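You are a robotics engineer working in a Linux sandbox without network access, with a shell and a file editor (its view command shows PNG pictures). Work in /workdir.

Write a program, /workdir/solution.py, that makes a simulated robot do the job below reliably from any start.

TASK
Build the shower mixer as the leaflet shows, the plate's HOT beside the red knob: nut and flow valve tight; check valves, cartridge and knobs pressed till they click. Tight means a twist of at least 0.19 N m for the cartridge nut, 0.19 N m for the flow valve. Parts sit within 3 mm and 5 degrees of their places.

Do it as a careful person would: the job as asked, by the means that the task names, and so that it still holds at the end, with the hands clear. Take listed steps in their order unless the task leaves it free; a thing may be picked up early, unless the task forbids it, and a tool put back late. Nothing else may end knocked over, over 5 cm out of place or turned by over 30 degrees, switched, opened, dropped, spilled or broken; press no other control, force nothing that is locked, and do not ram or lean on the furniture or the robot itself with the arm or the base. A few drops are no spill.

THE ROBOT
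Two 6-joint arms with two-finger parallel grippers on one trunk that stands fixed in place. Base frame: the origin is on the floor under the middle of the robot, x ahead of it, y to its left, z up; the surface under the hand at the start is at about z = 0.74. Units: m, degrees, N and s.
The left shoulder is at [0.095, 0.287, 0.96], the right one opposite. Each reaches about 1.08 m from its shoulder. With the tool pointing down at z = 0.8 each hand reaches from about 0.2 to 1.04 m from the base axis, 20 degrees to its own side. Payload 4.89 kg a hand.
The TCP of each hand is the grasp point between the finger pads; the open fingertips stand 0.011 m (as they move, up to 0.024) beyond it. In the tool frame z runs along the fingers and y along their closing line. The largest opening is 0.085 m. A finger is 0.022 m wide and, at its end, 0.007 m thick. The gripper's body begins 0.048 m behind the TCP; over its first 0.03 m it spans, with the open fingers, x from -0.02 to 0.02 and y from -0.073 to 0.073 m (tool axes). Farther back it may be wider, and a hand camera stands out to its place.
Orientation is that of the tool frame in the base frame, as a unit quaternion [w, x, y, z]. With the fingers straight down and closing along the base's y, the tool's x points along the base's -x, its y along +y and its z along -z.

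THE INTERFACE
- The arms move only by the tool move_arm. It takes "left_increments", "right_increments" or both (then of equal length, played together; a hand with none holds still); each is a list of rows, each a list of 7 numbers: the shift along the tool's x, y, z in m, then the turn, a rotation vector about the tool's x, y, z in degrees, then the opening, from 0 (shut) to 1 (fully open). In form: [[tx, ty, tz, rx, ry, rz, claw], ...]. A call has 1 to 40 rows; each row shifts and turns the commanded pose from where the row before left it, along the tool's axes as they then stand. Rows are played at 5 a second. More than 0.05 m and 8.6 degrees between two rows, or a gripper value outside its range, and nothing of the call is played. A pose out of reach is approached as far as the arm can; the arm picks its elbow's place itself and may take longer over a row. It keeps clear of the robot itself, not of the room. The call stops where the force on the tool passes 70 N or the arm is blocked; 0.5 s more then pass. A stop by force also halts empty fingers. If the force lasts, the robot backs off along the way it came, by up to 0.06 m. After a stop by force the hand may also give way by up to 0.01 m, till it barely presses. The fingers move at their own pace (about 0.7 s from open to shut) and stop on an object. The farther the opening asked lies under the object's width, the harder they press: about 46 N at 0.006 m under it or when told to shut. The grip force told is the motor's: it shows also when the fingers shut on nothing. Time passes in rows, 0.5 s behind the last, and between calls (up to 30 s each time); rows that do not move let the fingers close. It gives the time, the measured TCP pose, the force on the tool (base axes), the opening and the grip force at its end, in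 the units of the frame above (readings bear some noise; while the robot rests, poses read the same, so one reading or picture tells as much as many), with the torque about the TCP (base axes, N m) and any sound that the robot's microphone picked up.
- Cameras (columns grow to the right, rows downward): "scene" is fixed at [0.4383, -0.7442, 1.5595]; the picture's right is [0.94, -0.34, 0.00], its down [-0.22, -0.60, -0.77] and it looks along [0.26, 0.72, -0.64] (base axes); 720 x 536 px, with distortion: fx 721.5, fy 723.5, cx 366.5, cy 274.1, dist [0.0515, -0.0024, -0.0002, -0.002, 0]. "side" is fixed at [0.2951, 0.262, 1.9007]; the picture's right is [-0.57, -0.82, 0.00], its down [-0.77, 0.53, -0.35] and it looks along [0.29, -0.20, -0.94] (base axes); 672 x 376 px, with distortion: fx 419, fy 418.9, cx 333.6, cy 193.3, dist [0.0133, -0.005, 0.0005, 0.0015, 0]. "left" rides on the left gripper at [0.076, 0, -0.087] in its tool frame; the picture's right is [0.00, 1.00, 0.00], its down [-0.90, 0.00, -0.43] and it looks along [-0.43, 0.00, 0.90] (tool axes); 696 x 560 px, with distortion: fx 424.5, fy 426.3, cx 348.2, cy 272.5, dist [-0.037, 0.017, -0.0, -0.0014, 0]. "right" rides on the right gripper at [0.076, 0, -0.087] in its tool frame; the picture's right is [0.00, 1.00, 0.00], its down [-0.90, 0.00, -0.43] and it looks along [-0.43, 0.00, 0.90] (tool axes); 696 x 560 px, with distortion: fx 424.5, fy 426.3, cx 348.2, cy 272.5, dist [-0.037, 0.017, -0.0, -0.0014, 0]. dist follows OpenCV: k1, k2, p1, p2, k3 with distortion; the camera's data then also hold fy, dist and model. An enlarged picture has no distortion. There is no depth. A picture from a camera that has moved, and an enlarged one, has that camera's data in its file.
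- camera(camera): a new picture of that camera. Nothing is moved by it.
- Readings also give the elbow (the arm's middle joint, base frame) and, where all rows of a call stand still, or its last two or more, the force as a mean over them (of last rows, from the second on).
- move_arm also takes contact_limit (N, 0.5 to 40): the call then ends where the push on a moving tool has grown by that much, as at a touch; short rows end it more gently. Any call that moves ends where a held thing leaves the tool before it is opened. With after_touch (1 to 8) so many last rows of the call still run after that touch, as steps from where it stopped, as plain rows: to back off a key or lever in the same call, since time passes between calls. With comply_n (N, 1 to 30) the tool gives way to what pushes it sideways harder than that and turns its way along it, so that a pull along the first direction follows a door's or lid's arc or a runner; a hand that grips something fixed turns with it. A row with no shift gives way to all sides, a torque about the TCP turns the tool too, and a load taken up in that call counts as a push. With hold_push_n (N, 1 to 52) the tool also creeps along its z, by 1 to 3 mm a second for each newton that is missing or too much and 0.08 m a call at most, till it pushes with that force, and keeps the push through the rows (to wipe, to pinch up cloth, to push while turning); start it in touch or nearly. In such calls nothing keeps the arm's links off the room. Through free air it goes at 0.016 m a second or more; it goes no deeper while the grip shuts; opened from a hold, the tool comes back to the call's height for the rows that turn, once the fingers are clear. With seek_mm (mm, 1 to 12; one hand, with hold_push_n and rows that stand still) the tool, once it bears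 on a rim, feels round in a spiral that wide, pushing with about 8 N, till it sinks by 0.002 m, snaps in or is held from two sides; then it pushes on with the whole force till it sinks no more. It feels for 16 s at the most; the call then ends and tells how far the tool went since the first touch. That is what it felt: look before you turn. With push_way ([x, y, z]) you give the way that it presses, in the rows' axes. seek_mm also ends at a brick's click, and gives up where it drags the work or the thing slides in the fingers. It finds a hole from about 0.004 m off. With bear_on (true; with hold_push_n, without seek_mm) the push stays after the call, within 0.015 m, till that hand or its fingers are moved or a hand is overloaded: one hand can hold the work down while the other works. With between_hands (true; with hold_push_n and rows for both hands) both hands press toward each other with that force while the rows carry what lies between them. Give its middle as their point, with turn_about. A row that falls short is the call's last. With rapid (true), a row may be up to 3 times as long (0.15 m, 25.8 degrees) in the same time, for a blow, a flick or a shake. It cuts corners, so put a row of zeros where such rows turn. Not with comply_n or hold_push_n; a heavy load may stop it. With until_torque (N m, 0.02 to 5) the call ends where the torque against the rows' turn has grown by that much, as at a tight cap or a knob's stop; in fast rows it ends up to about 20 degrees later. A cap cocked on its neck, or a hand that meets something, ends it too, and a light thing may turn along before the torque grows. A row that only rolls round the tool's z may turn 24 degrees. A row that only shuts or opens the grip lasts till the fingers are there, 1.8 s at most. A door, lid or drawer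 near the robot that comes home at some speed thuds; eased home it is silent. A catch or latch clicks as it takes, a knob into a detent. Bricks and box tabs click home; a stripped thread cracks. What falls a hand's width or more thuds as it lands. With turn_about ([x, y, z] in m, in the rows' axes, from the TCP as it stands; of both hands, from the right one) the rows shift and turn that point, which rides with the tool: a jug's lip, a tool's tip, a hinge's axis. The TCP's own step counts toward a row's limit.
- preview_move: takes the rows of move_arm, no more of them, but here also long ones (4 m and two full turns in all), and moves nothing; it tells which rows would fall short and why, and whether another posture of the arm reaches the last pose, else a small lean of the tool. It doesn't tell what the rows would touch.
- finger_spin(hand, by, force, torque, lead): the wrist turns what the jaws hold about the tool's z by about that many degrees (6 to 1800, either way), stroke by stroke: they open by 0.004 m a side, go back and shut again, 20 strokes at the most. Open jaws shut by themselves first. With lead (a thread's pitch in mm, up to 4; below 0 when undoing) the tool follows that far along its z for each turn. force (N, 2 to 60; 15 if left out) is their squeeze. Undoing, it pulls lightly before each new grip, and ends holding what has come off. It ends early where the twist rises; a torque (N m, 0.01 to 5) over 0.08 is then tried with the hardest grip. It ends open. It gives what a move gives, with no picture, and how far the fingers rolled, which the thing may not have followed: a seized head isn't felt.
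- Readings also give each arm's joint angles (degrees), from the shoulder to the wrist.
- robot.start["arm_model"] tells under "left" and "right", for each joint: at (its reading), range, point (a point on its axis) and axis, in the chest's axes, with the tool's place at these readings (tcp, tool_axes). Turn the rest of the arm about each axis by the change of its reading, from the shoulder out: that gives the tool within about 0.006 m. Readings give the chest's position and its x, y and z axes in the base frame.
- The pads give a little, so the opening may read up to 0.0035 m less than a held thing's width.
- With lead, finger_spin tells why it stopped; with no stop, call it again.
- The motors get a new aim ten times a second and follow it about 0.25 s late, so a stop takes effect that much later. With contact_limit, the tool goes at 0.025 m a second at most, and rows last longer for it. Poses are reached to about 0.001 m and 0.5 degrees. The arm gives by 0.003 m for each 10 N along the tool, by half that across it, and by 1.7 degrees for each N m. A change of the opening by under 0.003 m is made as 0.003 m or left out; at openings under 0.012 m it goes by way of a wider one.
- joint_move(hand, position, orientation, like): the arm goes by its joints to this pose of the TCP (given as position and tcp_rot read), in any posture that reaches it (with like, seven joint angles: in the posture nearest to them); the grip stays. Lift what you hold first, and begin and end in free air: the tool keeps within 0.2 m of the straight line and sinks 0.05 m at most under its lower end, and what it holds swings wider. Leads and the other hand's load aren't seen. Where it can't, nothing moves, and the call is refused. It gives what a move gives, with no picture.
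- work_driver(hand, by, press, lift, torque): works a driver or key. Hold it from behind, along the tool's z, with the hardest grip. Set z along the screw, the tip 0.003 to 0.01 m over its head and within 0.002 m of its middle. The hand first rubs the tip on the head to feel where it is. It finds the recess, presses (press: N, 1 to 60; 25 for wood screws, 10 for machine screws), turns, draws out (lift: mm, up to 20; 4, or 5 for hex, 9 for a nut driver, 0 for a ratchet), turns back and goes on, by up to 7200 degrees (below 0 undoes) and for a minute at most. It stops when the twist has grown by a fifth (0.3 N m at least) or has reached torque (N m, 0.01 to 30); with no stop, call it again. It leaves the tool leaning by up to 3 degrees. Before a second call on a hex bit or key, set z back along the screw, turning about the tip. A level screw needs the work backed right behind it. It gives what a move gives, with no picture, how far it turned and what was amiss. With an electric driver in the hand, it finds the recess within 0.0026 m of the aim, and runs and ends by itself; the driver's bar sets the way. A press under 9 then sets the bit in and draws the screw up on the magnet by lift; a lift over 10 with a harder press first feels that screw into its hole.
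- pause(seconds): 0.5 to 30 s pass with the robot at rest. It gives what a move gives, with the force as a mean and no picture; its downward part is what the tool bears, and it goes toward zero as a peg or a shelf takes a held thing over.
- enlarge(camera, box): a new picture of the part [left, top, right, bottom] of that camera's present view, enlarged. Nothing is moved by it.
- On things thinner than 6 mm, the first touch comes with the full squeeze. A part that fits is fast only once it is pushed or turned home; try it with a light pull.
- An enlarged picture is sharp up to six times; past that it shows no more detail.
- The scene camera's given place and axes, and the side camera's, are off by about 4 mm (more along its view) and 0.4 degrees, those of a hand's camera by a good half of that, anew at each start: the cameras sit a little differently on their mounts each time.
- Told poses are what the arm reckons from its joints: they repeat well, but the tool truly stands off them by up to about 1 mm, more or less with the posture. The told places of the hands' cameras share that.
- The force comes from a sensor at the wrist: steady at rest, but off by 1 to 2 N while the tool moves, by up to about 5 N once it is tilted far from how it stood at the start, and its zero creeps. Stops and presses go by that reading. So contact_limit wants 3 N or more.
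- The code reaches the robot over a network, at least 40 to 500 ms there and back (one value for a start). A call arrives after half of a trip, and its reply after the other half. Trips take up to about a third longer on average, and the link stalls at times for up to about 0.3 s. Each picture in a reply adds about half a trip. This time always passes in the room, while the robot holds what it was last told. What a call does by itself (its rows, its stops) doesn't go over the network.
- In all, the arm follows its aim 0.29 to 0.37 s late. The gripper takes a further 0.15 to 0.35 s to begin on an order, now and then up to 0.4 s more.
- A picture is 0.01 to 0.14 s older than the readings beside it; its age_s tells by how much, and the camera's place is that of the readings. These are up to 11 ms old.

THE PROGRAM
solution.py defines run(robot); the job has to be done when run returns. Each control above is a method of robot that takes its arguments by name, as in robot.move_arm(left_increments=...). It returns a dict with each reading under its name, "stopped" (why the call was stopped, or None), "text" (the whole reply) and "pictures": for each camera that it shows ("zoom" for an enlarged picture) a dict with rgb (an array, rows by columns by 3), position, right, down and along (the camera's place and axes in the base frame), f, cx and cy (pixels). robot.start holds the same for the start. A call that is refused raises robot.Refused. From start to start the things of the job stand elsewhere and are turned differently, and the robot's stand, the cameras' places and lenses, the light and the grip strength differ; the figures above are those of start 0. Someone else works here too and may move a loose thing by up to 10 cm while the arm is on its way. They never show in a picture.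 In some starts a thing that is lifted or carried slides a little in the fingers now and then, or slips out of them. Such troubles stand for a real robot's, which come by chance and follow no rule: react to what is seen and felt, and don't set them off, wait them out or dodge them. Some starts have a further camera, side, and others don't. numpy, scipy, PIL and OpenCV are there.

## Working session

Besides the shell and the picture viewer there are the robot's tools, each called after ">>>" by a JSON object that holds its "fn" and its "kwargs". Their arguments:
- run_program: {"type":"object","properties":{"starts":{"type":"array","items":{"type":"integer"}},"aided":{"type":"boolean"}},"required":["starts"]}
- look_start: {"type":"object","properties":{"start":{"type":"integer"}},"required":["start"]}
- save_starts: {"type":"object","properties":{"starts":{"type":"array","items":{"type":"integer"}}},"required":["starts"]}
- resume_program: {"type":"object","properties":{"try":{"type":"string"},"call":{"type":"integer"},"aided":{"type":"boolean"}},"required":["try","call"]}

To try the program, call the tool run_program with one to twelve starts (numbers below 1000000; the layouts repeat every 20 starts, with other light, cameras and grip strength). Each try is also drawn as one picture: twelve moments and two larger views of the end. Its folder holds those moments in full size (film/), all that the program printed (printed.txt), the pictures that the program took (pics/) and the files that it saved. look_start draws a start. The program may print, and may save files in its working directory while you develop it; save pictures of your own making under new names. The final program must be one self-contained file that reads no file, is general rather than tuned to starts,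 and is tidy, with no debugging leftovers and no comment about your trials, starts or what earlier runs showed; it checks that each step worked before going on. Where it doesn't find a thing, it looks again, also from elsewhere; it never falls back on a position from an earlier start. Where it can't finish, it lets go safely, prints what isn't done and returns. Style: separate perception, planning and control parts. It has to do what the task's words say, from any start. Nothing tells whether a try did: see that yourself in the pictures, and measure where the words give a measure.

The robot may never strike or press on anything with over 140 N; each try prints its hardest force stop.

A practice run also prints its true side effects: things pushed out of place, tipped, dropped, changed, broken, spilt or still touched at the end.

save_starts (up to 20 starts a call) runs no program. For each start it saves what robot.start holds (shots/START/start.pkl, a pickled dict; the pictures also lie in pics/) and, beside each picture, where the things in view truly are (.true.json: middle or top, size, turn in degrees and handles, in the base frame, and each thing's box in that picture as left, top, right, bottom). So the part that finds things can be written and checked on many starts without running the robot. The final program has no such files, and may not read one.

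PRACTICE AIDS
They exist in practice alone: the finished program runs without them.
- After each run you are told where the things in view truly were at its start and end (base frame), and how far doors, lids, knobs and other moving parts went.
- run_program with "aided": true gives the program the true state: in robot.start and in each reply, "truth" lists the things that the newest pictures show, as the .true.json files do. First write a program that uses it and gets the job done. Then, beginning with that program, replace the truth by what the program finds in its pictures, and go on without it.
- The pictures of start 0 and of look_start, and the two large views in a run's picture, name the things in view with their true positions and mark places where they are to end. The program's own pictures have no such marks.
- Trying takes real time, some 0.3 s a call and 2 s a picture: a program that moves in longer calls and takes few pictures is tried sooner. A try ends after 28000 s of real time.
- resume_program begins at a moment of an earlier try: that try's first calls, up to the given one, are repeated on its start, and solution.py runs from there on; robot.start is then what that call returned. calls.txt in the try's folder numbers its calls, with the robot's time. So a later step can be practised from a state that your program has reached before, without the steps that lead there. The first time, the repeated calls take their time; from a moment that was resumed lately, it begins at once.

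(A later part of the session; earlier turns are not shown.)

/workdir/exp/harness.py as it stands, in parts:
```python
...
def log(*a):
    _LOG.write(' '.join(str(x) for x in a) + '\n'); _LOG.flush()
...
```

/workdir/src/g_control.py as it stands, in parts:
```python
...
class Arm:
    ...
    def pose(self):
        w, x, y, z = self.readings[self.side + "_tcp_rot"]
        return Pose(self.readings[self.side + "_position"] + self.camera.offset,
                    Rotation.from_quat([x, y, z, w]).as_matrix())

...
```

```bash
cd /workdir; head -330 runs/014_start0/log.txt | cut -c1-210 | sed -n '14,175p'
```

```text
22 66s r travel<calibrate<get_to_know_the_table incr=40 p[581.3 -90.5 973.3] y31 t11 F[ 0.1 -0.6  0.1] w85.3  
23 69s r travel<calibrate<get_to_know_the_table incr=13 p[639.5  76.2 930.6] y40 t14 F[ 0.1 -0.4 -0.4] w85.3  
   fit f0024_001_calibrate q0.87 [697.7 120.  743.8] y8 t0.3 moved[-1.3 -7.2  3.8] 0.4deg 
25 71s r travel<calibrate<get_to_know_the_table incr=2 p[639.5  76.1 930.7] y40 t14 F[ 0.3 -0.4 -0.3] w85.3  
26 75s r travel<calibrate<get_to_know_the_table incr=16 p[679.9 142.8 945.4] y-39 t6 F[-0.7  0.4  1.2] w85.3  
   fit f0027_002_calibrate q0.85 [694.5 120.  743.8] y8 t0.2 moved[-4.5 -7.1  3.8] 0.3deg 
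28 77s r travel<calibrate<get_to_know_the_table incr=2 p[679.9 142.7 945.5] y-39 t6 F[-0.7  0.5  1.1] w85.3  
29 84s r travel<calibrate<get_to_know_the_table incr=29 p[711.4 105.8 944.7] y120 t6 F[-0.5  0.4  0.4] w85.3  
   fit f0030_003_calibrate q0.86 [698.6 124.8 743.2] y8 t0.2 moved[-0.4 -2.5  3.2] 0.3deg 
31 86s r travel<calibrate<get_to_know_the_table incr=2 p[711.4 105.8 944.7] y120 t6 F[-0.4  0.4  0.5] w85.3  
32 91s r travel<calibrate<get_to_know_the_table incr=22 p[587.  125.5 903.8] y1 t30 F[ 0.6  1.4 -0.6] w85.3  
   fit f0033_004_calibrate q0.85 [694.6 119.6 743.3] y8 t0.2 moved[-4.4 -7.6  3.3] 0.4deg 
34 93s r travel<park<use incr=2 p[587.  125.6 907.6] y1 t30 F[-0.1  0.7 -0.9] w85.3  
35 102s r travel<park<use incr=40 p[ 450.5 -418.9 1049.5] y0 t8 F[-0.3  1.2  0.3] w85.3  
36 106s r travel<park<use incr=15 p[ 399.7 -619.4 1101.1] y-0 t0 F[-0.3  0.6  0.6] w85.3  
37 107s l travel<calibrate<get_to_know_the_table incr=2 p[ 401.6  621.1 1098.4] y-0 t0 F[0.3 0.2 0.1] w85.3  
38 116s l travel<calibrate<get_to_know_the_table incr=40 p[675.9 137.2 949.6] y-25 t5 F[0.1 0.6 0.2] w85.3  
   fit f0039_005_calibrate q0.81 [700.3 125.5 739.1] y8 t0.3 moved[ 1.2 -1.6 -0.9] 0.4deg 
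40 118s l travel<calibrate<get_to_know_the_table incr=2 p[675.9 137.2 949.8] y-25 t5 F[ 0.   0.3 -0.3] w85.3  
41 122s l travel<calibrate<get_to_know_the_table incr=16 p[635.2  34.1 905.7] y55 t30 F[-0.2  1.   0.5] w85.3  
   fit f0042_006_calibrate q0.83 [693.6 128.1 741.3] y8 t0.3 moved[-5.3  0.8  1.3] 0.5deg 
43 124s l travel<calibrate<get_to_know_the_table incr=2 p[635.3  34.1 905.7] y55 t29 F[-0.3  0.9  0.5] w85.3  
44 130s l travel<calibrate<get_to_know_the_table incr=29 p[726.3 236.1 901.9] y-104 t29 F[-1.  -0.6  0.5] w85.3  
   fit f0045_007_calibrate q0.83 [698.5 118.3 740.8] y8 t0.3 moved[-0.5 -8.5  0.8] 0.5deg 
46 132s l travel<calibrate<get_to_know_the_table incr=2 p[726.4 236.1 906. ] y-104 t29 F[-1.  -0.5  0.5] w85.3  
47 136s l travel<calibrate<get_to_know_the_table incr=13 p[691.1  97.4 944.8] y-105 t25 F[ 0.6  1.2 -0.2] w85.3  
   fit f0048_008_calibrate q0.80 [698.6 119.3 738.5] y8 t0.2 moved[-0.4 -7.6 -1.5] 0.3deg 
body [695.3 123.  740. ] y8 t0.0 leaflet [866.9 134.3 740.5] y8 t27.0 {'left': (array([ 0. ,  0. , -0.1]), array([-3.2, -1.8, -2. ])), 'right': (array([-0.8,  0.4, -0.5]), array([ 3. , -0.7,  2.8]))}
   blue check valve [ 658.2 -154.8  746.7] y125 t90.0
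   red check valve [587.1 131.9 746.7] y72 t90.0
   cartridge [532.4  60.2 753. ] y178 t90.0
   cartridge nut [408.3 338.3 740. ] y-173 t0.0
   flow valve [662.8 -68.  752.9] y130 t80.0
   cartridge's sleeve [781.4 251.7 740. ] y-88 t0.0
   flow valve's sleeve [655.  441.3 740. ] y170 t0.0
   cover plate [ 828.1 -211.5  740. ] y-42 t0.0
   red knob [761.9 339.3 740. ] y-175 t0.0
   black knob [767.4 -23.5 740. ] y-54 t0.0
=== blue check valve call 48 real 193 cpu 34
   plan blue check valve at [ 658.2 -154.8  746.7] y125 t90.0: right cost9.7 fits=False tilt=0 grip13.4 grasp [ 641.9 -131.9  765.2] y125 t50 goal [ 530. -130.  740.] y20 t0.0 cpu0.5
49 150s l travel<park<use incr=2 p[691.5  97.6 948.3] y-105 t25 F[ 0.6  0.9 -0.4] w85.3  
50 158s l travel<park<use incr=40 p[ 413.7  592.8 1096.1] y-5 t1 F[-0.2 -0.4 -0.4] w85.3  
51 160s l travel<park<use incr=3 p[ 399.6  620.  1100. ] y0 t0 F[ 0.2 -0.3  0.1] w85.3  
52 161s r travel<approach<fit incr=2 p[ 399.8 -619.2 1101.1] y-0 t0 F[-0.3 -0.1  0.6] w85.3  
53 170s r travel<approach<fit incr=39 p[ 642.3 -132.5  847.7] y125 t50 F[-1.   2.7 -0.7] w85.3  
   fit f0055_009_identify q0.83 [ 657.6 -155.2  746.7] y124 t90.0 moved[-0.2 -0.   0. ] 0.7deg truth blue check valve d[ 0.1  0.4 -0.3] y-56.0 t90
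   fit f0055_010_identify q0.56 [ 644.7 -136.   746.7] y-56 t90.0 moved[-0.2  0.1  0. ] 0.6deg truth blue check valve d[ 0.2  0.4 -0.3] y-56.0 t90
   fit f0055_011_identify q0.30 [ 647.2 -139.8  740. ] y-166 t0.0 moved[-1.8  2.8  0. ] 0.0deg truth blue check valve d[-3.8  6.2  4.5] y-56.0 t90
   fit f0055_012_identify q0.34 [ 647.7 -140.6  763. ] y-14 t180.0 moved[-1.3  2.1  0. ] 0.0deg truth blue check valve d[-3.3  5.4  4.5] y-56.0 t90
   plan blue check valve at [ 657.6 -155.2  746.7] y124 t90.0: right cost9.7 fits=False tilt=0 grip13.4 grasp [ 641.9 -131.9  765.2] y124 t50 goal [ 530. -130.  740.] y20 t0.0 cpu0.4
56 174s r wait<open<take incr=1 p[ 642.3 -132.7  847.8] y125 t50 F[-0.8  2.4 -0.7] w27.5  
57 175s r take<handle<fit incr=2 p[ 643.6 -132.   847.9] y125 t50 F[-0.6  2.5 -1.2] w27.5  
58 181s r feel<take<handle incr=22 limi=4.0 p[ 642.8 -132.   766.1] y124 t50 F[-0.5  3.3 -1. ] w27.5  
59 182s r wait<open<grasp incr=1 p[ 642.8 -132.   766.1] y124 t50 F[-0.7  3.5 -0.8] w13.9  
60 184s r wait<grasp<take incr=2 p[ 642.8 -132.   766.1] y124 t50 F[-0.8  3.4 -0.8] w13.9  
61 192s r travel<put_down<handle incr=40 p[ 513.1 -137.3  783. ] y20 t40 F[ 0.2  1.5 -1.1] w13.9  
62 194s r feel<put_down<handle incr=2 limi=4.0 p[ 513.7 -136.3  781.2] y20 t40 F[-0.3  1.7 -1.5] w13.9  
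   fit f0063_013_fit_in_hand q0.62 [ 530.3 -129.1  752.1] y20 t1.1 moved[-0.2  0.1 -0.4] 1.0deg truth blue check valve d[-0.6  0.7 -0.4] y-160.0 t1
64 196s r feel<put_down<handle incr=3 limi=4.0 p[ 512.  -137.1  776.4] y20 t40 F[ 0.7  2.2 -1. ] w13.9  
65 198s r feel<put_down<handle incr=8 limi=4.0 p[ 513.2 -136.4  768.9] y20 t40 F[ 0.   2.3 -1.1] w13.9 @ 7 (right hand): touch; the commanded pose now lies on the row's line, as far along as the tool got 
66 200s r wait<open<put_down incr=1 p[ 513.2 -136.4  768.9] y20 t40 F[-0.2  2.1 -1.3] w27.2  
67 201s r rise<put_down<handle incr=3 p[ 513.3 -136.5  798.4] y20 t40 F[ 0.4  1.5 -2.9] w27.2  
   plan blue check valve at [ 530.  -129.6  740. ] y20 t0.0: right cost2.5 fits=True tilt=0.0 grip13.4 grasp [ 530.  -129.6  776.6] y20 t0 goal [678.5 120.7 780. ] y23 t0.0 cpu0.3
68 202s r travel<approach<fit incr=2 p[ 513.8 -136.5  836.9] y20 t40 F[ 0.1  1.7 -2.4] w27.2  
69 206s r travel<approach<fit incr=10 p[ 530.1 -130.3  852.7] y20 t0 F[-0.8 -0.1  0.3] w85.3  
   fit f0071_014_identify q0.82 [ 530.2 -129.9  740. ] y163 t0.0 moved[0.9 0.3 0. ] 0.0deg truth blue check valve d[0.2 0.1 0.5] y-160.0 t0
   fit f0071_015_identify q0.63 [ 530.3 -129.9  763. ] y17 t180.0 moved[1.  0.3 0. ] 0.0deg truth blue check valve d[0.3 0.1 0.5] y-160.0 t0
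   plan blue check valve at [ 530.2 -129.9  740. ] y163 t0.0: right cost2.5 fits=True tilt=0.0 grip13.4 grasp [ 530.2 -129.9  776.6] y28 t0 goal [678.5 120.7 780. ] y158 t0.0 cpu0.2
72 210s r wait<open<take incr=1 p[ 530.1 -130.3  852.6] y20 t0 F[-0.5  0.   0.5] w27.5  
73 211s r take<handle<fit incr=3 p[ 531.8 -130.   852.4] y27 t0 F[-0.3 -0.2  0.7] w27.5  
74 216s r feel<take<handle incr=20 limi=4.0 p[ 531.5 -130.2  776.1] y28 t0 F[0.5 0.2 1.3] w27.5  
75 218s r wait<open<grasp incr=1 p[ 531.5 -130.2  776.2] y28 t0 F[0.2 0.3 1.1] w13.9  
76 219s r wait<grasp<take incr=2 p[ 531.5 -130.2  776.2] y28 t0 F[0.4 0.1 0.8] w13.9  
77 225s r travel<insert<handle incr=26 p[678.4 120.5 839.3] y23 t0 F[-0.6 -0.9 -0.4] w13.9  
78 227s r feel<insert<handle incr=3 limi=4.0 p[680.2 120.2 835.5] y23 t0 F[-0.5  0.1  1.5] w13.9  
   fit f0079_016_fit_in_hand q0.76 [679.  120.5 799. ] y158 t0.4 moved[ 0.1 -0.  -0.3] 0.2deg truth blue check valve d[0.1 0.4 0.5] y-165.0 t0
   fit f0080_017_body_shift q0.80 [695.3 122.6 740. ] y8 t0.0 moved[-0.  -0.4 -0. ] 0.0deg 
81 229s r feel<insert<handle incr=3 limi=4.0 p[679.8 120.6 829.4] y23 t1 F[0.4 0.4 0.3] w13.9  
82 232s r feel<engage<insert incr=9 limi=4.0 p[679.6 120.4 817.8] y23 t0 F[0.  0.2 1.2] w13.9 @ 8 (right hand): touch; the commanded pose now lies on the row's line, as far along as the tool got 
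83 233s r feel<engage<insert incr=4 limi=4.0 p[680.1 120.6 817.8] y23 t0 F[-0.7  0.3  2.2] w13.9 @ 3 (right hand): touch; the commanded pose now lies on the row's line, as far along as the tool got 
84 235s r wait<push<fasten incr=6 n=12 p[680.1 120.7 817.6] y23 t0 F[-3.  -1.7 11.4] w13.9  
85 237s r wait<push<fasten incr=6 n=22 p[679.7 120.4 816.5] y23 t0 F[-5.8 -3.4 22.3] w13.6  ['heard: snap']
86 239s r wait<open<fasten incr=1 p[679.7 120.3 816.5] y23 t0 F[-0.7  0.   0.6] w25.5  
87 241s r rise<fasten<insert incr=6 p[679.7 120.2 880.9] y23 t0 F[-0.2  0.1  0.2] w25.5  
>>> blue check valve: fitted
=== red check valve call 87 real 309 cpu 38
   plan red check valve at [587.1 131.9 746.7] y72 t90.0: right cost12.9 fits=False tilt=90 grip13.4 grasp [590.7 142.8 767.3] y72 t0 goal [524.3 160.  746.7] y60 t90.0 cpu0.1
88 242s r travel<approach<fit incr=2 p[679.7 120.2 880.8] y23 t0 F[-0.2 -0.1  0.4] w25.5  
89 246s r travel<approach<fit incr=11 p[591.1 143.3 847.2] y72 t0 F[-0.1 -0.1  1.1] w85.3  
   fit f0091_018_identify q0.78 [587.8 131.4 746.7] y73 t90.0 moved[-0.   0.3  0. ] 2.4deg truth red check valve d[ 0.1  0.4 -0.3] y-107.0 t90
   fit f0091_019_identify q0.49 [594.5 153.6 746.7] y-107 t90.0 moved[0.  0.5 0. ] 2.3deg truth red check valve d[ 0.2  0.6 -0.3] y-107.0 t90
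   fit f0091_020_identify q0.29 [589.2 135.8 740. ] y-34 t0.0 moved[-0.7 -2.9  0. ] 0.0deg truth red check valve d[-1.8 -6.2  4.5] y-107.0 t90
   fit f0091_021_identify q0.33 [591.3 142.9 763. ] y-146 t180.0 moved[1.5 4.1 0. ] 0.0deg truth red check valve d[0.3 0.9 4.5] y-107.0 t90
   plan red check valve at [587.8 131.4 746.7] y73 t90.0: right cost12.9 fits=False tilt=90 grip13.4 grasp [591.1 142.4 767.3] y73 t0 goal [524.3 160.  746.7] y60 t90.0 cpu0.1
92 250s r wait<open<take incr=1 p[591.1 143.3 847.1] y71 t0 F[ 0.  -0.1  0.9] w27.5  
93 251s r take<handle<fit incr=2 p[591.9 141.9 847.2] y73 t0 F[ 0.8 -0.2  0.8] w27.5  
94 256s r feel<take<handle incr=21 limi=4.0 p[592.4 141.9 767.2] y73 t0 F[ 0.  -0.3  0.5] w27.5  
95 258s r wait<open<grasp incr=1 p[592.4 141.9 767.3] y73 t0 F[-0.2  0.   0.5] w13.9  
96 259s r wait<grasp<take incr=2 p[592.4 141.9 767.3] y73 t0 F[0.2 0.  0.6] w13.9  
97 262s r travel<put_down<handle incr=7 p[530.5 169.7 779. ] y60 t0 F[ 0.6 -0.7  0.4] w13.9  
98 263s r feel<put_down<handle incr=2 limi=4.0 p[530.3 169.5 780. ] y60 t0 F[ 0.7 -0.7  0.5] w13.9  
   fit f0099_022_fit_in_hand q0.57 [524.2 159.7 759.1] y61 t89.8 moved[ 0.1 -0.  -0.2] 1.4deg truth red check valve d[-0.3  0.8 -0.8] y-34.0 t90
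100 265s r feel<put_down<handle incr=3 limi=4.0 p[531.1 169.3 774.7] y59 t0 F[0.7 0.  0.9] w13.9  
101 267s r feel<put_down<handle incr=8 limi=4.0 p[530.4 169.9 767.4] y59 t0 F[0.2 0.4 1.7] w13.9 @ 7 (right hand): touch; the commanded pose now lies on the row's line, as far along as the tool got 
102 268s r feel<put_down<handle incr=4 limi=4.0 p[530.4 169.9 767.4] y59 t0 F[0.1 0.3 1.6] w13.9 @ 3 (right hand): touch; the commanded pose now lies on the row's line, as far along as the tool got 
103 270s r wait<open<put_down incr=1 p[530.6 169.9 767.4] y59 t0 F[0.6 0.1 1. ] w27.2  
104 271s r rise<put_down<handle incr=3 p[530.6 169.9 797.7] y59 t0 F[0.3 0.3 0.2] w27.2  
   plan red check valve at [524.  160.3 746.7] y60 t90.0: left cost8.4 fits=False tilt=0 grip13.4 grasp [538.  184.6 765.2] y60 t50 goal [530. 170. 740.] y0 t0.0 cpu0.5
105 273s r travel<park<use incr=2 p[530.8 170.  831.6] y59 t0 F[0.1 0.3 0.7] w27.2  
106 282s r travel<park<use incr=40 p[ 438.8 -386.2 1016.1] y17 t0 F[0.1 0.7 0. ] w85.3  
107 286s r travel<park<use incr=17 p[ 401.1 -620.6 1100.6] y0 t0 F[-0.3  0.   1.3] w85.3  
108 288s l travel<approach<fit incr=2 p[ 399.7  619.9 1100. ] y0 t0 F[ 0.  -0.3 -0.1] w85.3  
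109 295s l travel<approach<fit incr=33 p[538.3 184.7 849.2] y60 t50 F[-1.4 -0.1  0.5] w85.3  
   fit f0111_023_identify q0.82 [529.8 156.8 746.7] y59 t90.0 moved[-0.   0.2  0. ] 0.7deg truth red check valve d[-0.3  0.7 -0.3] y-31.0 t90
   fit f0111_024_identify q0.56 [541.7 176.6 746.7] y-121 t90.0 moved[0.  0.3 0. ] 0.9deg truth red check valve d[-0.2  0.7 -0.3] y-31.0 t90
   fit f0111_025_identify q0.30 [539.8 173.5 740. ] y130 t0.0 moved[3.  4.7 0. ] 0.0deg truth red check valve d[3.8 7.5 4.5] y-31.0 t90
   fit f0111_026_identify q0.36 [539.9 173.7 763. ] y50 t180.0 moved[3.1 4.9 0. ] 0.0deg truth red check valve d[3.9 7.7 4.5] y-31.0 t90
   fit f0111_027_identify q0.30 [536.3 167.6 763. ] y133 t180.0 moved[2.1 3.2 0. ] 0.0deg truth red check valve d[0.3 1.6 4.5] y-31.0 t90
   plan red check valve at [529.8 156.8 746.7] y59 t90.0: left cost8.4 fits=False tilt=0 grip13.4 grasp [544.2 180.9 765.2] y59 t50 goal [530. 170. 740.] y0 t0.0 cpu0.1
112 299s l wait<open<take incr=1 p[538.3 184.8 849.3] y60 t50 F[-0.9 -0.3  0.6] w27.5  
113 300s l take<handle<fit incr=2 p[543.7 180.6 848. ] y59 t50 F[-1.  -0.2  0.7] w27.5  
114 305s l feel<take<handle incr=22 limi=4.0 p[544.3 180.6 767.1] y59 t50 F[-0.9 -0.7  0.8] w27.5  
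115 307s l wait<open<grasp incr=1 p[544.2 180.6 767.1] y59 t50 F[-0.9 -0.6  0.8] w13.6  
116 308s l wait<grasp<take incr=2 p[544.3 180.6 767.1] y59 t50 F[-0.5 -0.6  1.1] w13.6  
117 314s l travel<put_down<handle incr=21 p[509.2 171.2 781.7] y-0 t40 F[-3.  -0.3  1.7] w13.6  
118 315s l feel<put_down<handle incr=2 limi=4.0 p[509.8 169.8 780.4] y0 t40 F[-2.7 -0.2  2. ] w13.6  
   fit f0119_028_fit_in_hand q0.66 [529.6 170.  752.4] y0 t0.2 moved[-0.5  0.1 -0. ] 0.2deg truth red check valve d[-0.5  0.  -0.1] y-124.0 t0
120 317s l feel<put_down<handle incr=3 limi=4.0 p[509.8 169.8 775.8] y0 t40 F[-3.1 -0.8  1.6] w13.6  
121 319s l feel<put_down<handle incr=8 limi=4.0 p[510.3 169.6 768.1] y0 t40 F[-2.8 -0.4  1.8] w13.6 @ 7 (left hand): touch; the commanded pose now lies on the row's line, as far along as the tool got 
122 320s l wait<open<put_down incr=1 p[510.3 169.7 768.1] y0 t40 F[-2.9 -0.5  1.7] w27.5  
123 322s l rise<put_down<handle incr=3 p[510.4 169.7 798.2] y0 t40 F[-2.9 -0.6  0.9] w27.5  
   plan red check valve at [530.1 169.8 740. ] y0 t0.0: left cost2.4 fits=True tilt=0.0 grip13.4 grasp [530.1 169.8 776.6] y0 t0 goal [712.2 125.3 780. ] y-22 t0.0 cpu0.2
124 323s l travel<approach<fit incr=2 p[510.4 169.4 836.2] y0 t40 F[-2.9 -0.4  0.8] w27.5  
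125 327s l travel<approach<fit incr=10 p[529.7 170.2 851.8] y0 t0 F[-0.1 -0.1  0.2] w85.3  
   fit f0127_029_identify q0.78 [530.4 169.8 740. ] y-105 t0.0 moved[0.4 0.4 0. ] 0.0deg truth red check valve d[-0.6 -0.2  0.5] y-124.0 t0
   fit f0127_030_identify q0.58 [530.5 169.8 763. ] y-75 t180.0 moved[0.5 0.4 0. ] 0.0deg truth red check valve d[-0.5 -0.2  0.5] y-124.0 t0
   plan red check valve at [530.4 169.8 740. ] y-105 t0.0: left cost2.4 fits=True tilt=0.0 grip13.4 grasp [530.4 169.8 776.6] y0 t0 goal [712.2 125.3 780. ] y-127 t0.0 cpu0.2
128 330s l wait<open<take incr=1 p[529.8 170.3 851.8] y0 t0 F[-0.4  0.   0.1] w27.9  
129 332s l take<handle<fit incr=2 p[530.4 169.1 851.9] y0 t0 F[-0.3 -0.2 -0.3] w27.9  
130 336s l feel<take<handle incr=20 limi=4.0 p[530.3 168.6 776.3] y0 t0 F[0.1 0.  0.7] w27.9  
131 338s l wait<open<grasp incr=1 p[530.4 168.6 776.4] y0 t0 F[-0.2  0.2  0.8] w13.6  
132 339s l wait<grasp<take incr=2 p[530.4 168.6 776.4] y0 t0 F[-0.4  0.2  0.7] w13.6  
133 344s l travel<insert<handle incr=18 p[711.7 125.9 849.5] y-22 t0 F[-0.4 -0.4 -0.1] w13.6  
134 346s l feel<insert<handle incr=5 limi=4.0 p[712.2 125.7 835.3] y-22 t0 F[-0.7 -0.2  0.5] w13.6  
   fit f0135_031_fit_in_hand q0.65 [712.2 125.6 798.8] y-127 t0.3 moved[-0.1  0.2 -0.1] 0.1deg truth red check valve d[ 0.2 -0.3 -0.7] y-146.0 t0
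   fit f0136_032_body_shift q0.79 [695.  122.6 739.7] y8 t0.0 moved[-0.3 -0.5 -0.3] 0.0deg 
137 348s l feel<insert<handle incr=3 limi=4.0 p[712.1 124.7 829.7] y-22 t1 F[-0.1 -0.2  0.3] w13.6  
138 351s l feel<engage<insert incr=10 limi=4.0 p[712.2 124.5 817.6] y-23 t0 F[0.1 0.2 1.5] w13.6 @ 9 (left hand): touch; the commanded pose now lies on the row's line, as far along as the tool got 
139 352s l feel<engage<insert incr=4 limi=4.0 p[712.3 124.3 817.6] y-22 t1 F[-0.2  0.2  2. ] w13.6 @ 3 (left hand): touch; the commanded pose now lies on the row's line, as far along as the tool got 
140 354s l wait<push<fasten incr=6 n=12 p[712.6 124.1 817.4] y-22 t1 F[-2.8  1.4 11.7] w13.6  
141 356s l wait<push<fasten incr=6 n=22 p[712.3 124.6 816.2] y-22 t1 F[-6.5  2.3 21.4] w13.6  ['heard: snap']
142 358s l wait<open<fasten incr=1 p[712.2 124.7 816.2] y-22 t1 F[-0.7 -0.1  0.2] w25.5  
143 360s l rise<fasten<insert incr=6 p[712.1 124.8 881.1] y-22 t1 F[-0.3  0.1 -0.4] w25.5  
>>> red check valve: fitted
=== cartridge call 143 real 447 cpu 43
   plan cartridge at [532.5  60.  753. ] y178 t90.0: left cost8.3 fits=False tilt=0 grip26 grasp [499.4  61.1 767.7] y178 t40 goal [500.  80. 740.] y-20 t0.0 cpu0.2
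144 362s l travel<approach<fit incr=2 p[712.1 124.7 881. ] y-22 t1 F[-0.2 -0.3 -0.1] w25.5  
145 369s l travel<approach<fit incr=29 p[499.2  61.7 844.3] y178 t40 F[-3.1 -0.3  1.5] w85.3  
   fit f0147_033_identify q0.80 [532.5  60.3 753. ] y178 t90.0 moved[-0.1 -0.4  0. ] 0.0deg truth thermostat cartridge d[0.5 0.4 0. ] y178.0 t90
   fit f0147_034_identify q0.17 [465.1  66.3 753. ] y-2 t90.0 moved[4.5 3.5 0. ] 0.2deg truth thermostat cartridge d[5.1 4.3 0. ] y178.0 t90
   fit f0147_035_identify q0.19 [491.3  63.9 740. ] y149 t0.0 moved[ 2. -1.  0.] 0.0deg truth thermostat cartridge d[-4.7  2.9 23. ] y178.0 t90
   plan cartridge at [532.5  60.3 753. ] y178 t90.0: left cost8.3 fits=False tilt=0 grip26 grasp [499.3  61.3 767.7] y178 t40 goal [500.  80. 740.] y-20 t0.0 cpu0.2
```

```bash
cd /workdir && cat > lg.sh <<'E'
#!/bin/bash
# lg.sh RUN FROM TO : log lines between call numbers
awk -v a=$2 -v b=$3 '{ if ($1 ~ /^[0-9]+$/) n=$1; if (n>=a && n<=b) print }' runs/$1/log.txt | sed 's/; the commanded pose.*//; s/ (left hand)//; s/ (right hand)//; s/  */ /g; s/\[ /[/g' | grep -v "identify q0\.[0-3]" | cut -c1-${4:-200}
E
chmod +x lg.sh; ./lg.sh 014_start0 148 232; echo; ./lg.sh 014_start10 120 131; echo; ./lg.sh 014_start15 89 100;  ./lg.sh 014_start15 148 162; grep -n "plan" runs/014_start5/log.txt | head -3; ./lg.sh 014_start5 46 50
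```

```text
148 373s l wait<open<take incr=1 p[499.2 61.6 844.4] y178 t40 F[-2.8 -0.1 1.6] w39.4 
149 374s l take<handle<fit incr=2 p[499.5 60.5 844.3] y178 t40 F[-2.9 0.1 0.7] w39.4 
150 379s l feel<take<handle incr=21 limi=4.0 p[498.1 61.2 768. ] y178 t40 F[-3.1 -0.1 1.8] w39.4 
151 381s l wait<open<grasp incr=1 p[498.1 61.2 768.1] y178 t40 F[-3.2 -0.5 1.8] w25.8 
152 382s l wait<grasp<take incr=2 p[498.1 61.2 768.1] y178 t40 F[-3.2 -0.3 1.9] w25.8 
153 391s l travel<put_down<handle incr=40 p[489.5 76.5 795.4] y-72 t21 F[-1.4 -0.6 0.3] w25.8 
154 396s l travel<put_down<handle incr=19 p[486.5 85.9 787.9] y-19 t50 F[-4.1 -1. 1.3] w25.8 
155 397s l feel<put_down<handle incr=2 limi=4.0 p[486.3 84.7 786.9] y-19 t50 F[-4. -0.5 1.1] w25.8 
 fit f0156_036_fit_in_hand q0.67 [500.1 80.2 752.7] y-20 t0.0 moved[-0.3 0.5 0.4] 0.2deg truth thermostat cartridge d[0.1 0.2 -0.3] y160.0 t0
157 399s l feel<put_down<handle incr=3 limi=4.0 p[485.8 84. 781.9] y-20 t50 F[-3.9 -0.6 1.4] w25.8 
158 401s l feel<put_down<handle incr=8 limi=4.0 p[486.2 84.9 773.9] y-20 t50 F[-3.8 -0.7 2.6] w25.8 @ 6: touch
159 402s l wait<open<put_down incr=1 p[486.2 84.9 773.9] y-20 t50 F[-3.9 -0.8 2.4] w40.5 
160 404s l rise<put_down<handle incr=3 p[485.8 85.1 803.5] y-20 t50 F[-3.7 -1.1 1.2] w40.5 
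 plan cartridge at [500.3 80.3 740. ] y-20 t0.0: left cost0.3 fits=True tilt=0.0 grip18 grasp [500.3 80.3 800.4] y-20 t0 goal [688.9 170.6 780. ] y8 t0.0 cpu0.4
161 406s l travel<approach<fit incr=3 p[486. 85.2 846.3] y-20 t50 F[-3.8 -0.9 1.3] w40.5 
162 410s l travel<approach<fit incr=13 p[500.1 79.8 875.8] y-20 t0 F[0. -0.1 -0.2] w85.3 
 fit f0164_037_identify q0.83 [500.7 80. 740. ] y142 t0.0 moved[0.2 0.4 0. ] 0.0deg truth thermostat cartridge d[-0.3 -0. 0. ] y160.0 t0
 plan cartridge at [500.7 80. 740. ] y142 t0.0: left cost0.3 fits=True tilt=0.0 grip18 grasp [500.7 80. 800.4] y-23 t0 goal [688.9 170.6 780. ] y173 t0.0 cpu0.4
165 414s l wait<open<take incr=1 p[500.2 79.8 875.8] y-20 t0 F[-0.3 -0.5 0.3] w32.0 
166 415s l take<handle<fit incr=2 p[501.1 79.1 876. ] y-23 t0 F[-0.3 -0.2 0.7] w32.0 
167 420s l feel<take<handle incr=20 limi=4.0 p[501. 78.9 800. ] y-23 t0 F[0. -0.4 0.6] w32.0 
168 422s l wait<open<grasp incr=1 p[500.9 78.9 800. ] y-23 t0 F[-0.3 -0.3 0.7] w18.0 
169 423s l wait<grasp<take incr=2 p[500.9 78.9 800. ] y-23 t0 F[-0.3 -0.4 1. ] w18.0 
170 428s l travel<insert<handle incr=20 p[689.1 171.5 880.1] y8 t0 F[-0.6 -0.1 0.1] w18.0 
171 429s l feel<insert<handle incr=2 limi=4.0 p[689.9 171. 878.9] y7 t0 F[-0.5 0.3 0.3] w18.0 
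 fit f0172_038_fit_in_hand q0.77 [689.2 171.1 819. ] y173 t0.1 moved[-0.2 0.2 0.1] 0.3deg truth thermostat cartridge d[0.2 0. -0. ] y-169.0 t0
 fit f0173_039_body_shift q0.81 [695.3 122.7 739.9] y8 t0.0 moved[-0. -0.3 -0.1] 0.0deg 
174 432s l feel<insert<handle incr=3 limi=4.0 p[689.5 170. 872.2] y8 t0 F[-0.5 0.3 0.1] w18.0 
175 434s l feel<engage<insert incr=19 limi=4.0 p[689.3 170.4 858.4] y7 t0 F[0.6 0.1 -0.1] w18.0 @ 10: touch
176 436s l feel<engage<insert incr=12 limi=4.0 p[689.3 170.4 858.2] y7 t0 F[0.7 -0.1 0.6] w18.0 @ 3: touch
177 438s l wait<push<fasten incr=6 n=12 p[689.4 170.2 857. ] y7 t0 F[-2.4 0.6 11.6] w18.0 
178 440s l wait<push<fasten incr=6 n=22 p[689.8 170.2 850.1] y7 t0 F[-4.6 1.3 20. ] w18.0 
179 442s l wait<push<fasten incr=6 n=32 p[690.5 170.1 848.5] y7 t0 F[-4.8 3.2 32.6] w18.0 
180 444s l wait<push<fasten incr=6 n=42 p[690.4 170. 838.3] y8 t0 F[-8.2 4.2 39.9] w18.0 ['heard: snap']
181 446s l wait<open<fasten incr=1 p[690.3 170.1 838.2] y8 t0 F[-0.2 0. 0.6] w30.3 
182 448s l rise<fasten<insert incr=6 p[689.5 170.1 893.9] y8 t0 F[-0.4 -0.2 0.2] w30.3 
>>> cartridge: the arm fell short
183 450s l back_off<fit<_saving_fit incr=5 p[689.9 170.2 954.5] y7 t0 F[0.2 -0.4 -0.2] w30.3 
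 plan cartridge at [690.1 170.3 778.4] y173 t0.5: left cost1.2 fits=True tilt=0.0 grip18 grasp [689.7 170. 838.7] y-22 t1 goal [688.9 170.6 780. ] y-157 t0.0 cpu0.4
184 452s l travel<approach<fit incr=2 p[689.9 170.1 954.3] y7 t0 F[-0.1 -0.6 0.2] w30.3 
185 455s l travel<approach<fit incr=7 p[689.9 170. 921.8] y-22 t0 F[-0.5 -0.3 0.5] w85.3 
 fit f0187_040_identify q0.49 [691.3 170.3 778.4] y173 t0.5 moved[1.1 -0. 0. ] 0.0deg truth thermostat cartridge d[1. 0.1 -1.6] y-169.0 t2
 plan cartridge at [691.3 170.3 778.4] y173 t0.5: left cost1.2 fits=True tilt=0.0 grip18 grasp [690.8 170. 838.7] y-22 t1 goal [688.9 170.6 780. ] y-157 t0.0 cpu0.4
188 458s l wait<open<take incr=1 p[689.9 170. 921.9] y-22 t0 F[-0.3 -0.1 0.4] w32.0 
189 460s l take<handle<fit incr=2 p[690.7 169.6 921.9] y-22 t1 F[-0.1 -0.5 0.6] w32.0 
190 465s l feel<take<handle incr=22 limi=4.0 p[691.3 170.1 837.8] y-22 t1 F[-0.4 -0.1 0.6] w32.0 
191 467s l wait<open<grasp incr=1 p[691.1 169.5 838.9] y-22 t1 F[-1.9 -2.6 3.1] w17.7 
192 468s l wait<grasp<take incr=2 p[691.1 169.5 838.9] y-22 t1 F[-1.8 -2.6 2.9] w17.7 
193 471s l travel<insert<handle incr=10 p[689.9 171.1 879.6] y8 t0 F[0. -0.1 -0.3] w17.7 ['heard: pop']
194 472s l feel<insert<handle incr=2 limi=4.0 p[689.2 171.2 879.5] y8 t0 F[0.1 -0.3 -0.4] w17.7 
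 fit f0195_041_fit_in_hand q0.82 [687. 170.8 820.5] y-157 t1.0 moved[-1.4 0.3 1.6] 0.8deg truth thermostat cartridge d[0.2 0.4 -0.5] y-139.0 t1
 fit f0196_042_body_shift q0.81 [695.4 122.9 739.7] y8 t0.0 moved[0.1 -0.1 -0.3] 0.0deg 
197 475s l feel<insert<handle incr=4 limi=4.0 p[690.8 169.6 871.8] y8 t1 F[-0.3 0.1 0. ] w17.7 
198 478s l feel<engage<insert incr=20 limi=4.0 p[690.5 170. 857.4] y8 t1 F[-0.5 0. 0.5] w17.7 @ 10: touch
199 479s l feel<engage<insert incr=12 limi=4.0 p[690.5 170. 857.5] y8 t1 F[-0.1 0. 1.2] w17.7 @ 3: touch
200 481s l wait<push<fasten incr=6 n=12 p[690.5 169.8 856.5] y8 t1 F[-2.4 0.7 11.1] w17.7 
201 483s l wait<push<fasten incr=6 n=22 p[690.9 169.9 849.5] y8 t1 F[-4.3 -1.2 20.9] w17.7 
202 485s l wait<push<fasten incr=6 n=32 p[691.5 169.8 847.9] y8 t1 F[-4.7 0.6 30.6] w17.7 
203 487s l wait<push<fasten incr=6 n=42 p[691.4 170. 838.4] y8 t1 F[-12. 1. 41.] w17.7 ['heard: snap']
204 490s l wait<open<fasten incr=1 p[691.4 170. 838.4] y8 t1 F[-0.1 -0.3 0.8] w30.3 
205 492s l rise<fasten<insert incr=6 p[691.9 170.4 894.4] y8 t1 F[-0.3 -0.4 0.1] w30.3 
>>> cartridge: the arm fell short
206 494s l back_off<fit<_saving_fit incr=5 p[692.1 170.6 954. ] y8 t1 F[-0.3 0.2 0. ] w30.3 
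 plan cartridge at [690.2 170.6 779.4] y-157 t0.6: left cost0.6 fits=True tilt=0.0 grip18 grasp [689.6 170.5 839.8] y-22 t1 goal [688.9 170.6 780. ] y-127 t0.0 cpu0.3
207 495s l travel<approach<fit incr=2 p[692.1 170.5 953.9] y8 t1 F[-0.1 0.3 0.2] w30.3 
208 499s l travel<approach<fit incr=8 p[689.1 170.5 921.9] y-22 t0 F[0.1 -0.2 1. ] w85.3 
 fit f0210_043_identify q0.52 [691. 169.8 779.4] y-157 t0.6 moved[0.8 -0.8 0. ] 0.0deg truth thermostat cartridge d[0.6 -0.2 -0.6] y-139.0 t2
 plan cartridge at [691. 169.8 779.4] y-157 t0.6: left cost0.6 fits=True tilt=0.0 grip18 grasp [690.4 169.8 839.8] y-22 t1 goal [688.9 170.6 780. ] y-127 t0.0 cpu0.4
211 502s l wait<open<take incr=1 p[689.2 170.5 921.9] y-22 t0 F[0.1 -0.3 0.9] w32.0 
212 503s l take<handle<fit incr=2 p[690. 170. 922.] y-22 t1 F[-0.4 -0.2 0.7] w32.0 
213 509s l feel<take<handle incr=22 limi=4.0 p[691. 170.1 839.8] y-22 t1 F[-0.3 -0.5 1.1] w32.0 
214 510s l wait<open<grasp incr=1 p[690.9 169.6 840. ] y-22 t0 F[-1.7 -2.1 1.1] w18.0 
215 512s l wait<grasp<take incr=2 p[690.9 169.6 840. ] y-22 t0 F[-1.6 -2.3 1.1] w18.0 
216 514s l travel<insert<handle incr=9 p[689.6 171. 881. ] y8 t0 F[-0.3 0.4 1.1] w9.9 @ 9: the held thing left the tool
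>>> cartridge: it slipped out of the fingers
217 516s l wait<open<back_off incr=1 p[689.6 171. 881. ] y8 t0 F[-0.2 0. 0.7] w18.4 
218 518s l back_off<fit<_saving_fit incr=5 p[689.4 171.1 940.6] y8 t0 F[-0.1 -0.7 0.2] w18.4 
219 519s l travel<hunt<fit incr=2 p[689.7 171. 950.9] y8 t0 F[-0.4 0. 0.4] w18.4 
220 522s l travel<hunt<fit incr=7 p[657.6 183.5 987.7] y-22 t11 F[1.1 -0.4 0.1] w85.3 
222 524s l travel<hunt<fit incr=2 p[657.6 183.5 987.8] y-22 t11 F[1.2 -0.6 0.4] w85.3 
223 527s l travel<hunt<fit incr=9 p[673. 201.5 989.3] y-62 t11 F[0.1 0. 0.5] w85.3 
225 529s l travel<park<use incr=2 p[673. 201.4 992.4] y-62 t11 F[0.4 0.3 0.1] w85.3 
226 537s l travel<park<use incr=36 p[399.4 619.2 1099.1] y-0 t1 F[0.1 -0.7 0.8] w85.3 
227 538s r travel<hunt<fit incr=2 p[400.9 -620.7 1100.6] y0 t0 F[0.4 -0.2 0. ] w85.3 
228 547s r travel<hunt<fit incr=40 p[562.9 -80.6 1007. ] y32 t3 F[0.9 -0.3 0.8] w85.3 
229 551s r travel<hunt<fit incr=14 p[619.6 103.7 973.9] y43 t4 F[0.3 -0.1 0.7] w85.3 
231 553s r travel<hunt<fit incr=2 p[619.6 103.6 973.8] y43 t4 F[-0.1 0. 0.5] w85.3 
232 556s r travel<hunt<fit incr=9 p[593.1 165.7 971.7] y3 t5 F[0.8 0.1 0.5] w85.3 

120 307s l feel<insert<handle incr=5 limi=4.0 p[739. 36.6 836.9] y-1 t0 F[0. 0.4 -0.1] w14.0 
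 fit f0121_025_fit_in_hand q0.68 [738.8 35.9 798.7] y-106 t0.4 moved[-0.3 -0.7 -0.2] 0.4deg truth red check valve d[-0.2 -0.2 0.2] y-177.0 t0
 fit f0122_026_body_shift q0.76 [722.4 36.5 740.2] y-1 t0.0 moved[0.3 -0.3 0.2] 0.0deg 
123 309s l feel<insert<handle incr=3 limi=4.0 p[738.9 37.4 831.7] y-1 t0 F[-0.2 0. 0.3] w14.0 
124 311s l feel<engage<insert incr=10 limi=4.0 p[739.5 37.6 825.7] y-0 t1 F[-0.1 0.3 -0.3] w14.0 @ 5: touch
125 313s l feel<engage<insert incr=7 limi=4.0 p[739.5 37.6 819.4] y-1 t1 F[0.1 0.2 0.5] w14.0 @ 6: touch
126 314s l wait<push<fasten incr=6 n=12 p[739.9 37.5 819.2] y-1 t1 F[-2.9 1.9 11.5] w14.0 
127 316s l wait<push<fasten incr=6 n=22 p[740. 37.4 819.1] y-1 t1 F[-5.6 3.2 21.4] w14.0 
128 318s l wait<push<fasten incr=6 n=32 p[740.4 37.4 815.8] y-1 t1 F[-7.2 4.2 30.1] w14.0 ['heard: snap']
129 321s l wait<open<fasten incr=1 p[740.3 37.4 815.6] y-1 t1 F[0.2 0.6 0.5] w25.7 
130 323s l rise<fasten<insert incr=6 p[739.9 37.3 875.3] y-1 t1 F[0.1 0.6 -0.4] w25.7 
>>> red check valve: the arm fell short
131 324s l back_off<fit<_saving_fit incr=5 p[739.8 37.2 935.6] y-1 t1 F[-0.1 0.4 -0.2] w25.7 
 plan red check valve at [740.7 36.3 777.6] y-106 t0.5: None cpu0.2
>>> red check valve: no grasp is free

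89 232s r rise<fasten<insert incr=6 p[639.1 7.5 887.4] y19 t0 F[0.3 0.2 -1.2] w25.6 
>>> blue check valve: fitted
=== red check valve call 89 real 300 cpu 37
 plan red check valve at [509.1 45.7 746.7] y-39 t90.0: right cost12.2 fits=False tilt=90 grip13.4 grasp [518. 38.4 767.3] y-39 t0 goal [489.2 76.1 746.7] y20 t90.0 cpu0.8
90 234s r travel<approach<fit incr=2 p[639.2 7.6 887.3] y19 t0 F[0. 0.1 -1.1] w25.6 
91 238s r travel<approach<fit incr=12 p[519. 39. 846.5] y-39 t0 F[-0.2 -0.1 -1. ] w85.3 
 fit f0093_018_identify q0.73 [508.7 45.4 746.7] y-39 t90.0 moved[0.1 -0. 0. ] 1.5deg truth red check valve d[0.6 1.2 -0.3] y141.0 t90
 fit f0093_019_identify q0.44 [526.7 30.8 746.7] y141 t90.0 moved[0.2 -0.1 0. ] 1.4deg truth red check valve d[0.8 1. -0.3] y141.0 t90
 plan red check valve at [508.7 45.4 746.7] y-39 t90.0: right cost12.2 fits=False tilt=90 grip13.4 grasp [517.6 38.2 767.3] y-39 t0 goal [489.2 76.1 746.7] y20 t90.0 cpu0.7
94 242s r wait<open<take incr=1 p[519.1 39. 846.5] y-39 t0 F[-0.1 -0.2 -1.2] w27.5 
95 243s r take<handle<fit incr=2 p[518.2 38.6 846.3] y-39 t0 F[0.1 -0.7 -1.7] w27.5 
96 248s r feel<take<handle incr=21 limi=4.0 p[517.9 38.1 767.9] y-39 t0 F[0.2 -0.2 -0.2] w27.5 
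97 249s r wait<open<grasp incr=1 p[517.9 38.1 767.9] y-39 t0 F[0.1 0.3 -0.1] w0.0 
98 250s r wait<grasp<take incr=2 p[517.9 38.1 767.9] y-39 t0 F[0.3 0.2 -0.1] w0.0 
>>> red check valve: the fingers closed to 0 mm instead of 13 mm
99 252s r back_off<fit<_saving_fit incr=5 p[518. 38.1 828.1] y-39 t0 F[0.1 0.7 -1.6] w0.0 
100 254s r travel<hunt<fit incr=2 p[518. 38.1 840.1] y-39 t0 F[0.4 0.3 -1.2] w0.0 
148 360s l travel<insert<handle incr=18 p[671.9 10.3 850.8] y-41 t0 F[-0.1 0.4 0.2] w13.7 
149 361s l feel<insert<handle incr=5 limi=4.0 p[672.1 10.2 836.8] y-41 t0 F[0. 0.2 0.5] w13.7 
 fit f0150_035_fit_in_hand q0.69 [671.4 11.1 799.1] y-161 t0.2 moved[-0. 0.5 -0.1] 0.1deg truth red check valve d[0.4 1.2 -0.4] y14.0 t0
 fit f0151_036_body_shift q0.80 [654.3 9.2 739.9] y4 t0.0 moved[-0.5 0. -0.1] 0.1deg 
152 363s l feel<insert<handle incr=3 limi=4.0 p[671.6 9. 830.7] y-41 t0 F[-0.1 0.4 0.9] w13.7 
153 366s l feel<engage<insert incr=10 limi=4.0 p[672. 9. 818.9] y-41 t0 F[0.1 0.3 1.7] w13.7 @ 9: touch
154 367s l feel<engage<insert incr=4 limi=4.0 p[672. 9. 818.9] y-41 t0 F[0.1 0.1 1.3] w13.7 @ 3: touch
155 369s l wait<push<fasten incr=6 n=12 p[672.3 9.1 818.8] y-41 t0 F[-2.9 2.1 13.2] w13.7 
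156 371s l wait<push<fasten incr=6 n=22 p[672.3 9.1 818.7] y-41 t0 F[-5.7 3.5 23.3] w13.7 
157 373s l wait<push<fasten incr=6 n=32 p[672.7 8.8 816.4] y-41 t0 F[-7. 4.4 30.3] w13.7 ['heard: snap']
158 375s l wait<open<fasten incr=1 p[672.7 8.8 816.3] y-41 t0 F[0. 0.2 0.6] w25.6 
159 377s l rise<fasten<insert incr=6 p[672.3 9.1 876.8] y-41 t0 F[-0.5 0. 0. ] w25.6 
>>> red check valve: the arm fell short
160 379s l back_off<fit<_saving_fit incr=5 p[672.3 9.1 935.7] y-41 t0 F[0.1 0.4 -0.2] w25.6 
 plan red check valve at [672.2 9.8 778.7] y-161 t0.2: left cost4.8 fits=True tilt=0.0 grip13.4 grasp [672. 9.8 815.3] y-41 t0 goal [671.7 10.4 780. ] y-161 t0.0 cpu0.2
161 380s l travel<approach<fit incr=2 p[672.3 9.1 935.7] y-41 t0 F[0. 0.4 -0.1] w25.6 
162 383s l travel<approach<fit incr=3 p[672.7 10.1 936.2] y-41 t0 F[0.3 0. 0.1] w85.3 
 fit f0164_037_identify q0.70 [672.1 10.1 778.7] y-161 t0.2 moved[-0. 0.3 0. ] 0.0deg truth red check valve d[1.1 0.1 -1.8] y15.0 t0
 fit f0164_038_identify q0.42 [672.2 10.2 801.7] y-19 t179.8 moved[-0. 0.3 0. ] 0.0deg truth red check valve d[1.1 0.2 -1.8] y15.0 t0
 plan red check valve at [672.1 10.1 778.7] y-161 t0.2: left cost4.8 fits=True tilt=0.0 grip13.4 grasp [672. 10.1 815.3] y-41 t0 goal [671.7 10.4 780. ] y-161 t0.0 cpu0.2
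54:   plan blue check valve at [ 583.9 -167.5  746.7] y165 t90.0: left cost9.8 fits=False tilt=0 grip13.4 grasp [ 556.8 -160.2  765.2] y165 t50 goal [ 500. -130.  740.] y-40 t0.0 cpu0.5
57:   plan blue check valve at [ 583.9 -167.5  746.7] y165 t90.0: left cost9.8 fits=False tilt=0 grip13.4 grasp [ 556.8 -160.2  765.2] y165 t50 goal [ 500. -130.  740.] y-40 t0.0 cpu0.5
60:   plan blue check valve at [ 583.9 -167.5  746.7] y165 t90.0: left cost9.8 fits=False tilt=0 grip13.4 grasp [ 556.8 -160.2  765.2] y165 t50 goal [ 500. -130.  740.] y-40 t0.0 cpu0.5
47 123s l travel<calibrate<get_to_know_the_table incr=2 p[676.8 114. 903.5] y-115 t29 F[-1.6 0.3 -0.4] w85.3 
48 130s l travel<calibrate<get_to_know_the_table incr=29 p[651.1 33.8 944.1] y44 t26 F[-0.6 0.7 -0.9] w85.3 
 fit f0049_008_calibrate q0.84 [626.4 10.9 737.2] y1 t0.1 moved[-2.4 -1.6 -2.8] 1.8deg 
body [631.6 9.8 740. ] y1 t0.0 leaflet [796.4 59.3 740.5] y3 t27.0 {'left': (array([0. , 0. , -0.5]), array([-4.4, 2.4, -3.4])), 'right': (array([0.3, -0.5, -0.4]), array([0.6, 1.4, 1.9]))}
 blue check valve [583.9 -167.5 746.7] y165 t90.0
 red check valve [538.6 171.6 746.7] y123 t90.0
 cartridge [737.3 -2.3 753. ] y79 t90.0
 cartridge nut [536.9 308.8 740. ] y-154 t0.0
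 flow valve [721. -170.2 752.9] y98 t80.0
 cartridge's sleeve [648.1 469.9 740. ] y-179 t0.0
 flow valve's sleeve [434.1 162.6 740. ] y164 t0.0
 cover plate [770.8 -292.1 740. ] y-163 t0.0
 red knob [657.1 252.8 740. ] y72 t0.0
 black knob [548.3 -252.1 740. ] y-48 t0.0
=== blue check valve call 49 real 188 cpu 34
 plan blue check valve at [583.9 -167.5 746.7] y165 t90.0: left cost9.8 fits=False tilt=0 grip13.4 grasp [556.8 -160.2 765.2] y165 t50 goal [500. -130. 740.] y-40 t0.0 cpu0.5
>>> blue check valve: no way leads there
50 144s l back_off<fit<_saving_fit incr=5 p[650.8 34.2 1003.6] y44 t26 F[-1.1 1.4 -0.1] w85.3 
 plan blue check valve at [583.9 -167.5 746.7] y165 t90.0: left cost9.8 fits=False tilt=0 grip13.4 grasp [556.8 -160.2 765.2] y165 t50 goal [500. -130. 740.] y-40 t0.0 cpu0.5
>>> blue check valve: no way leads there
```

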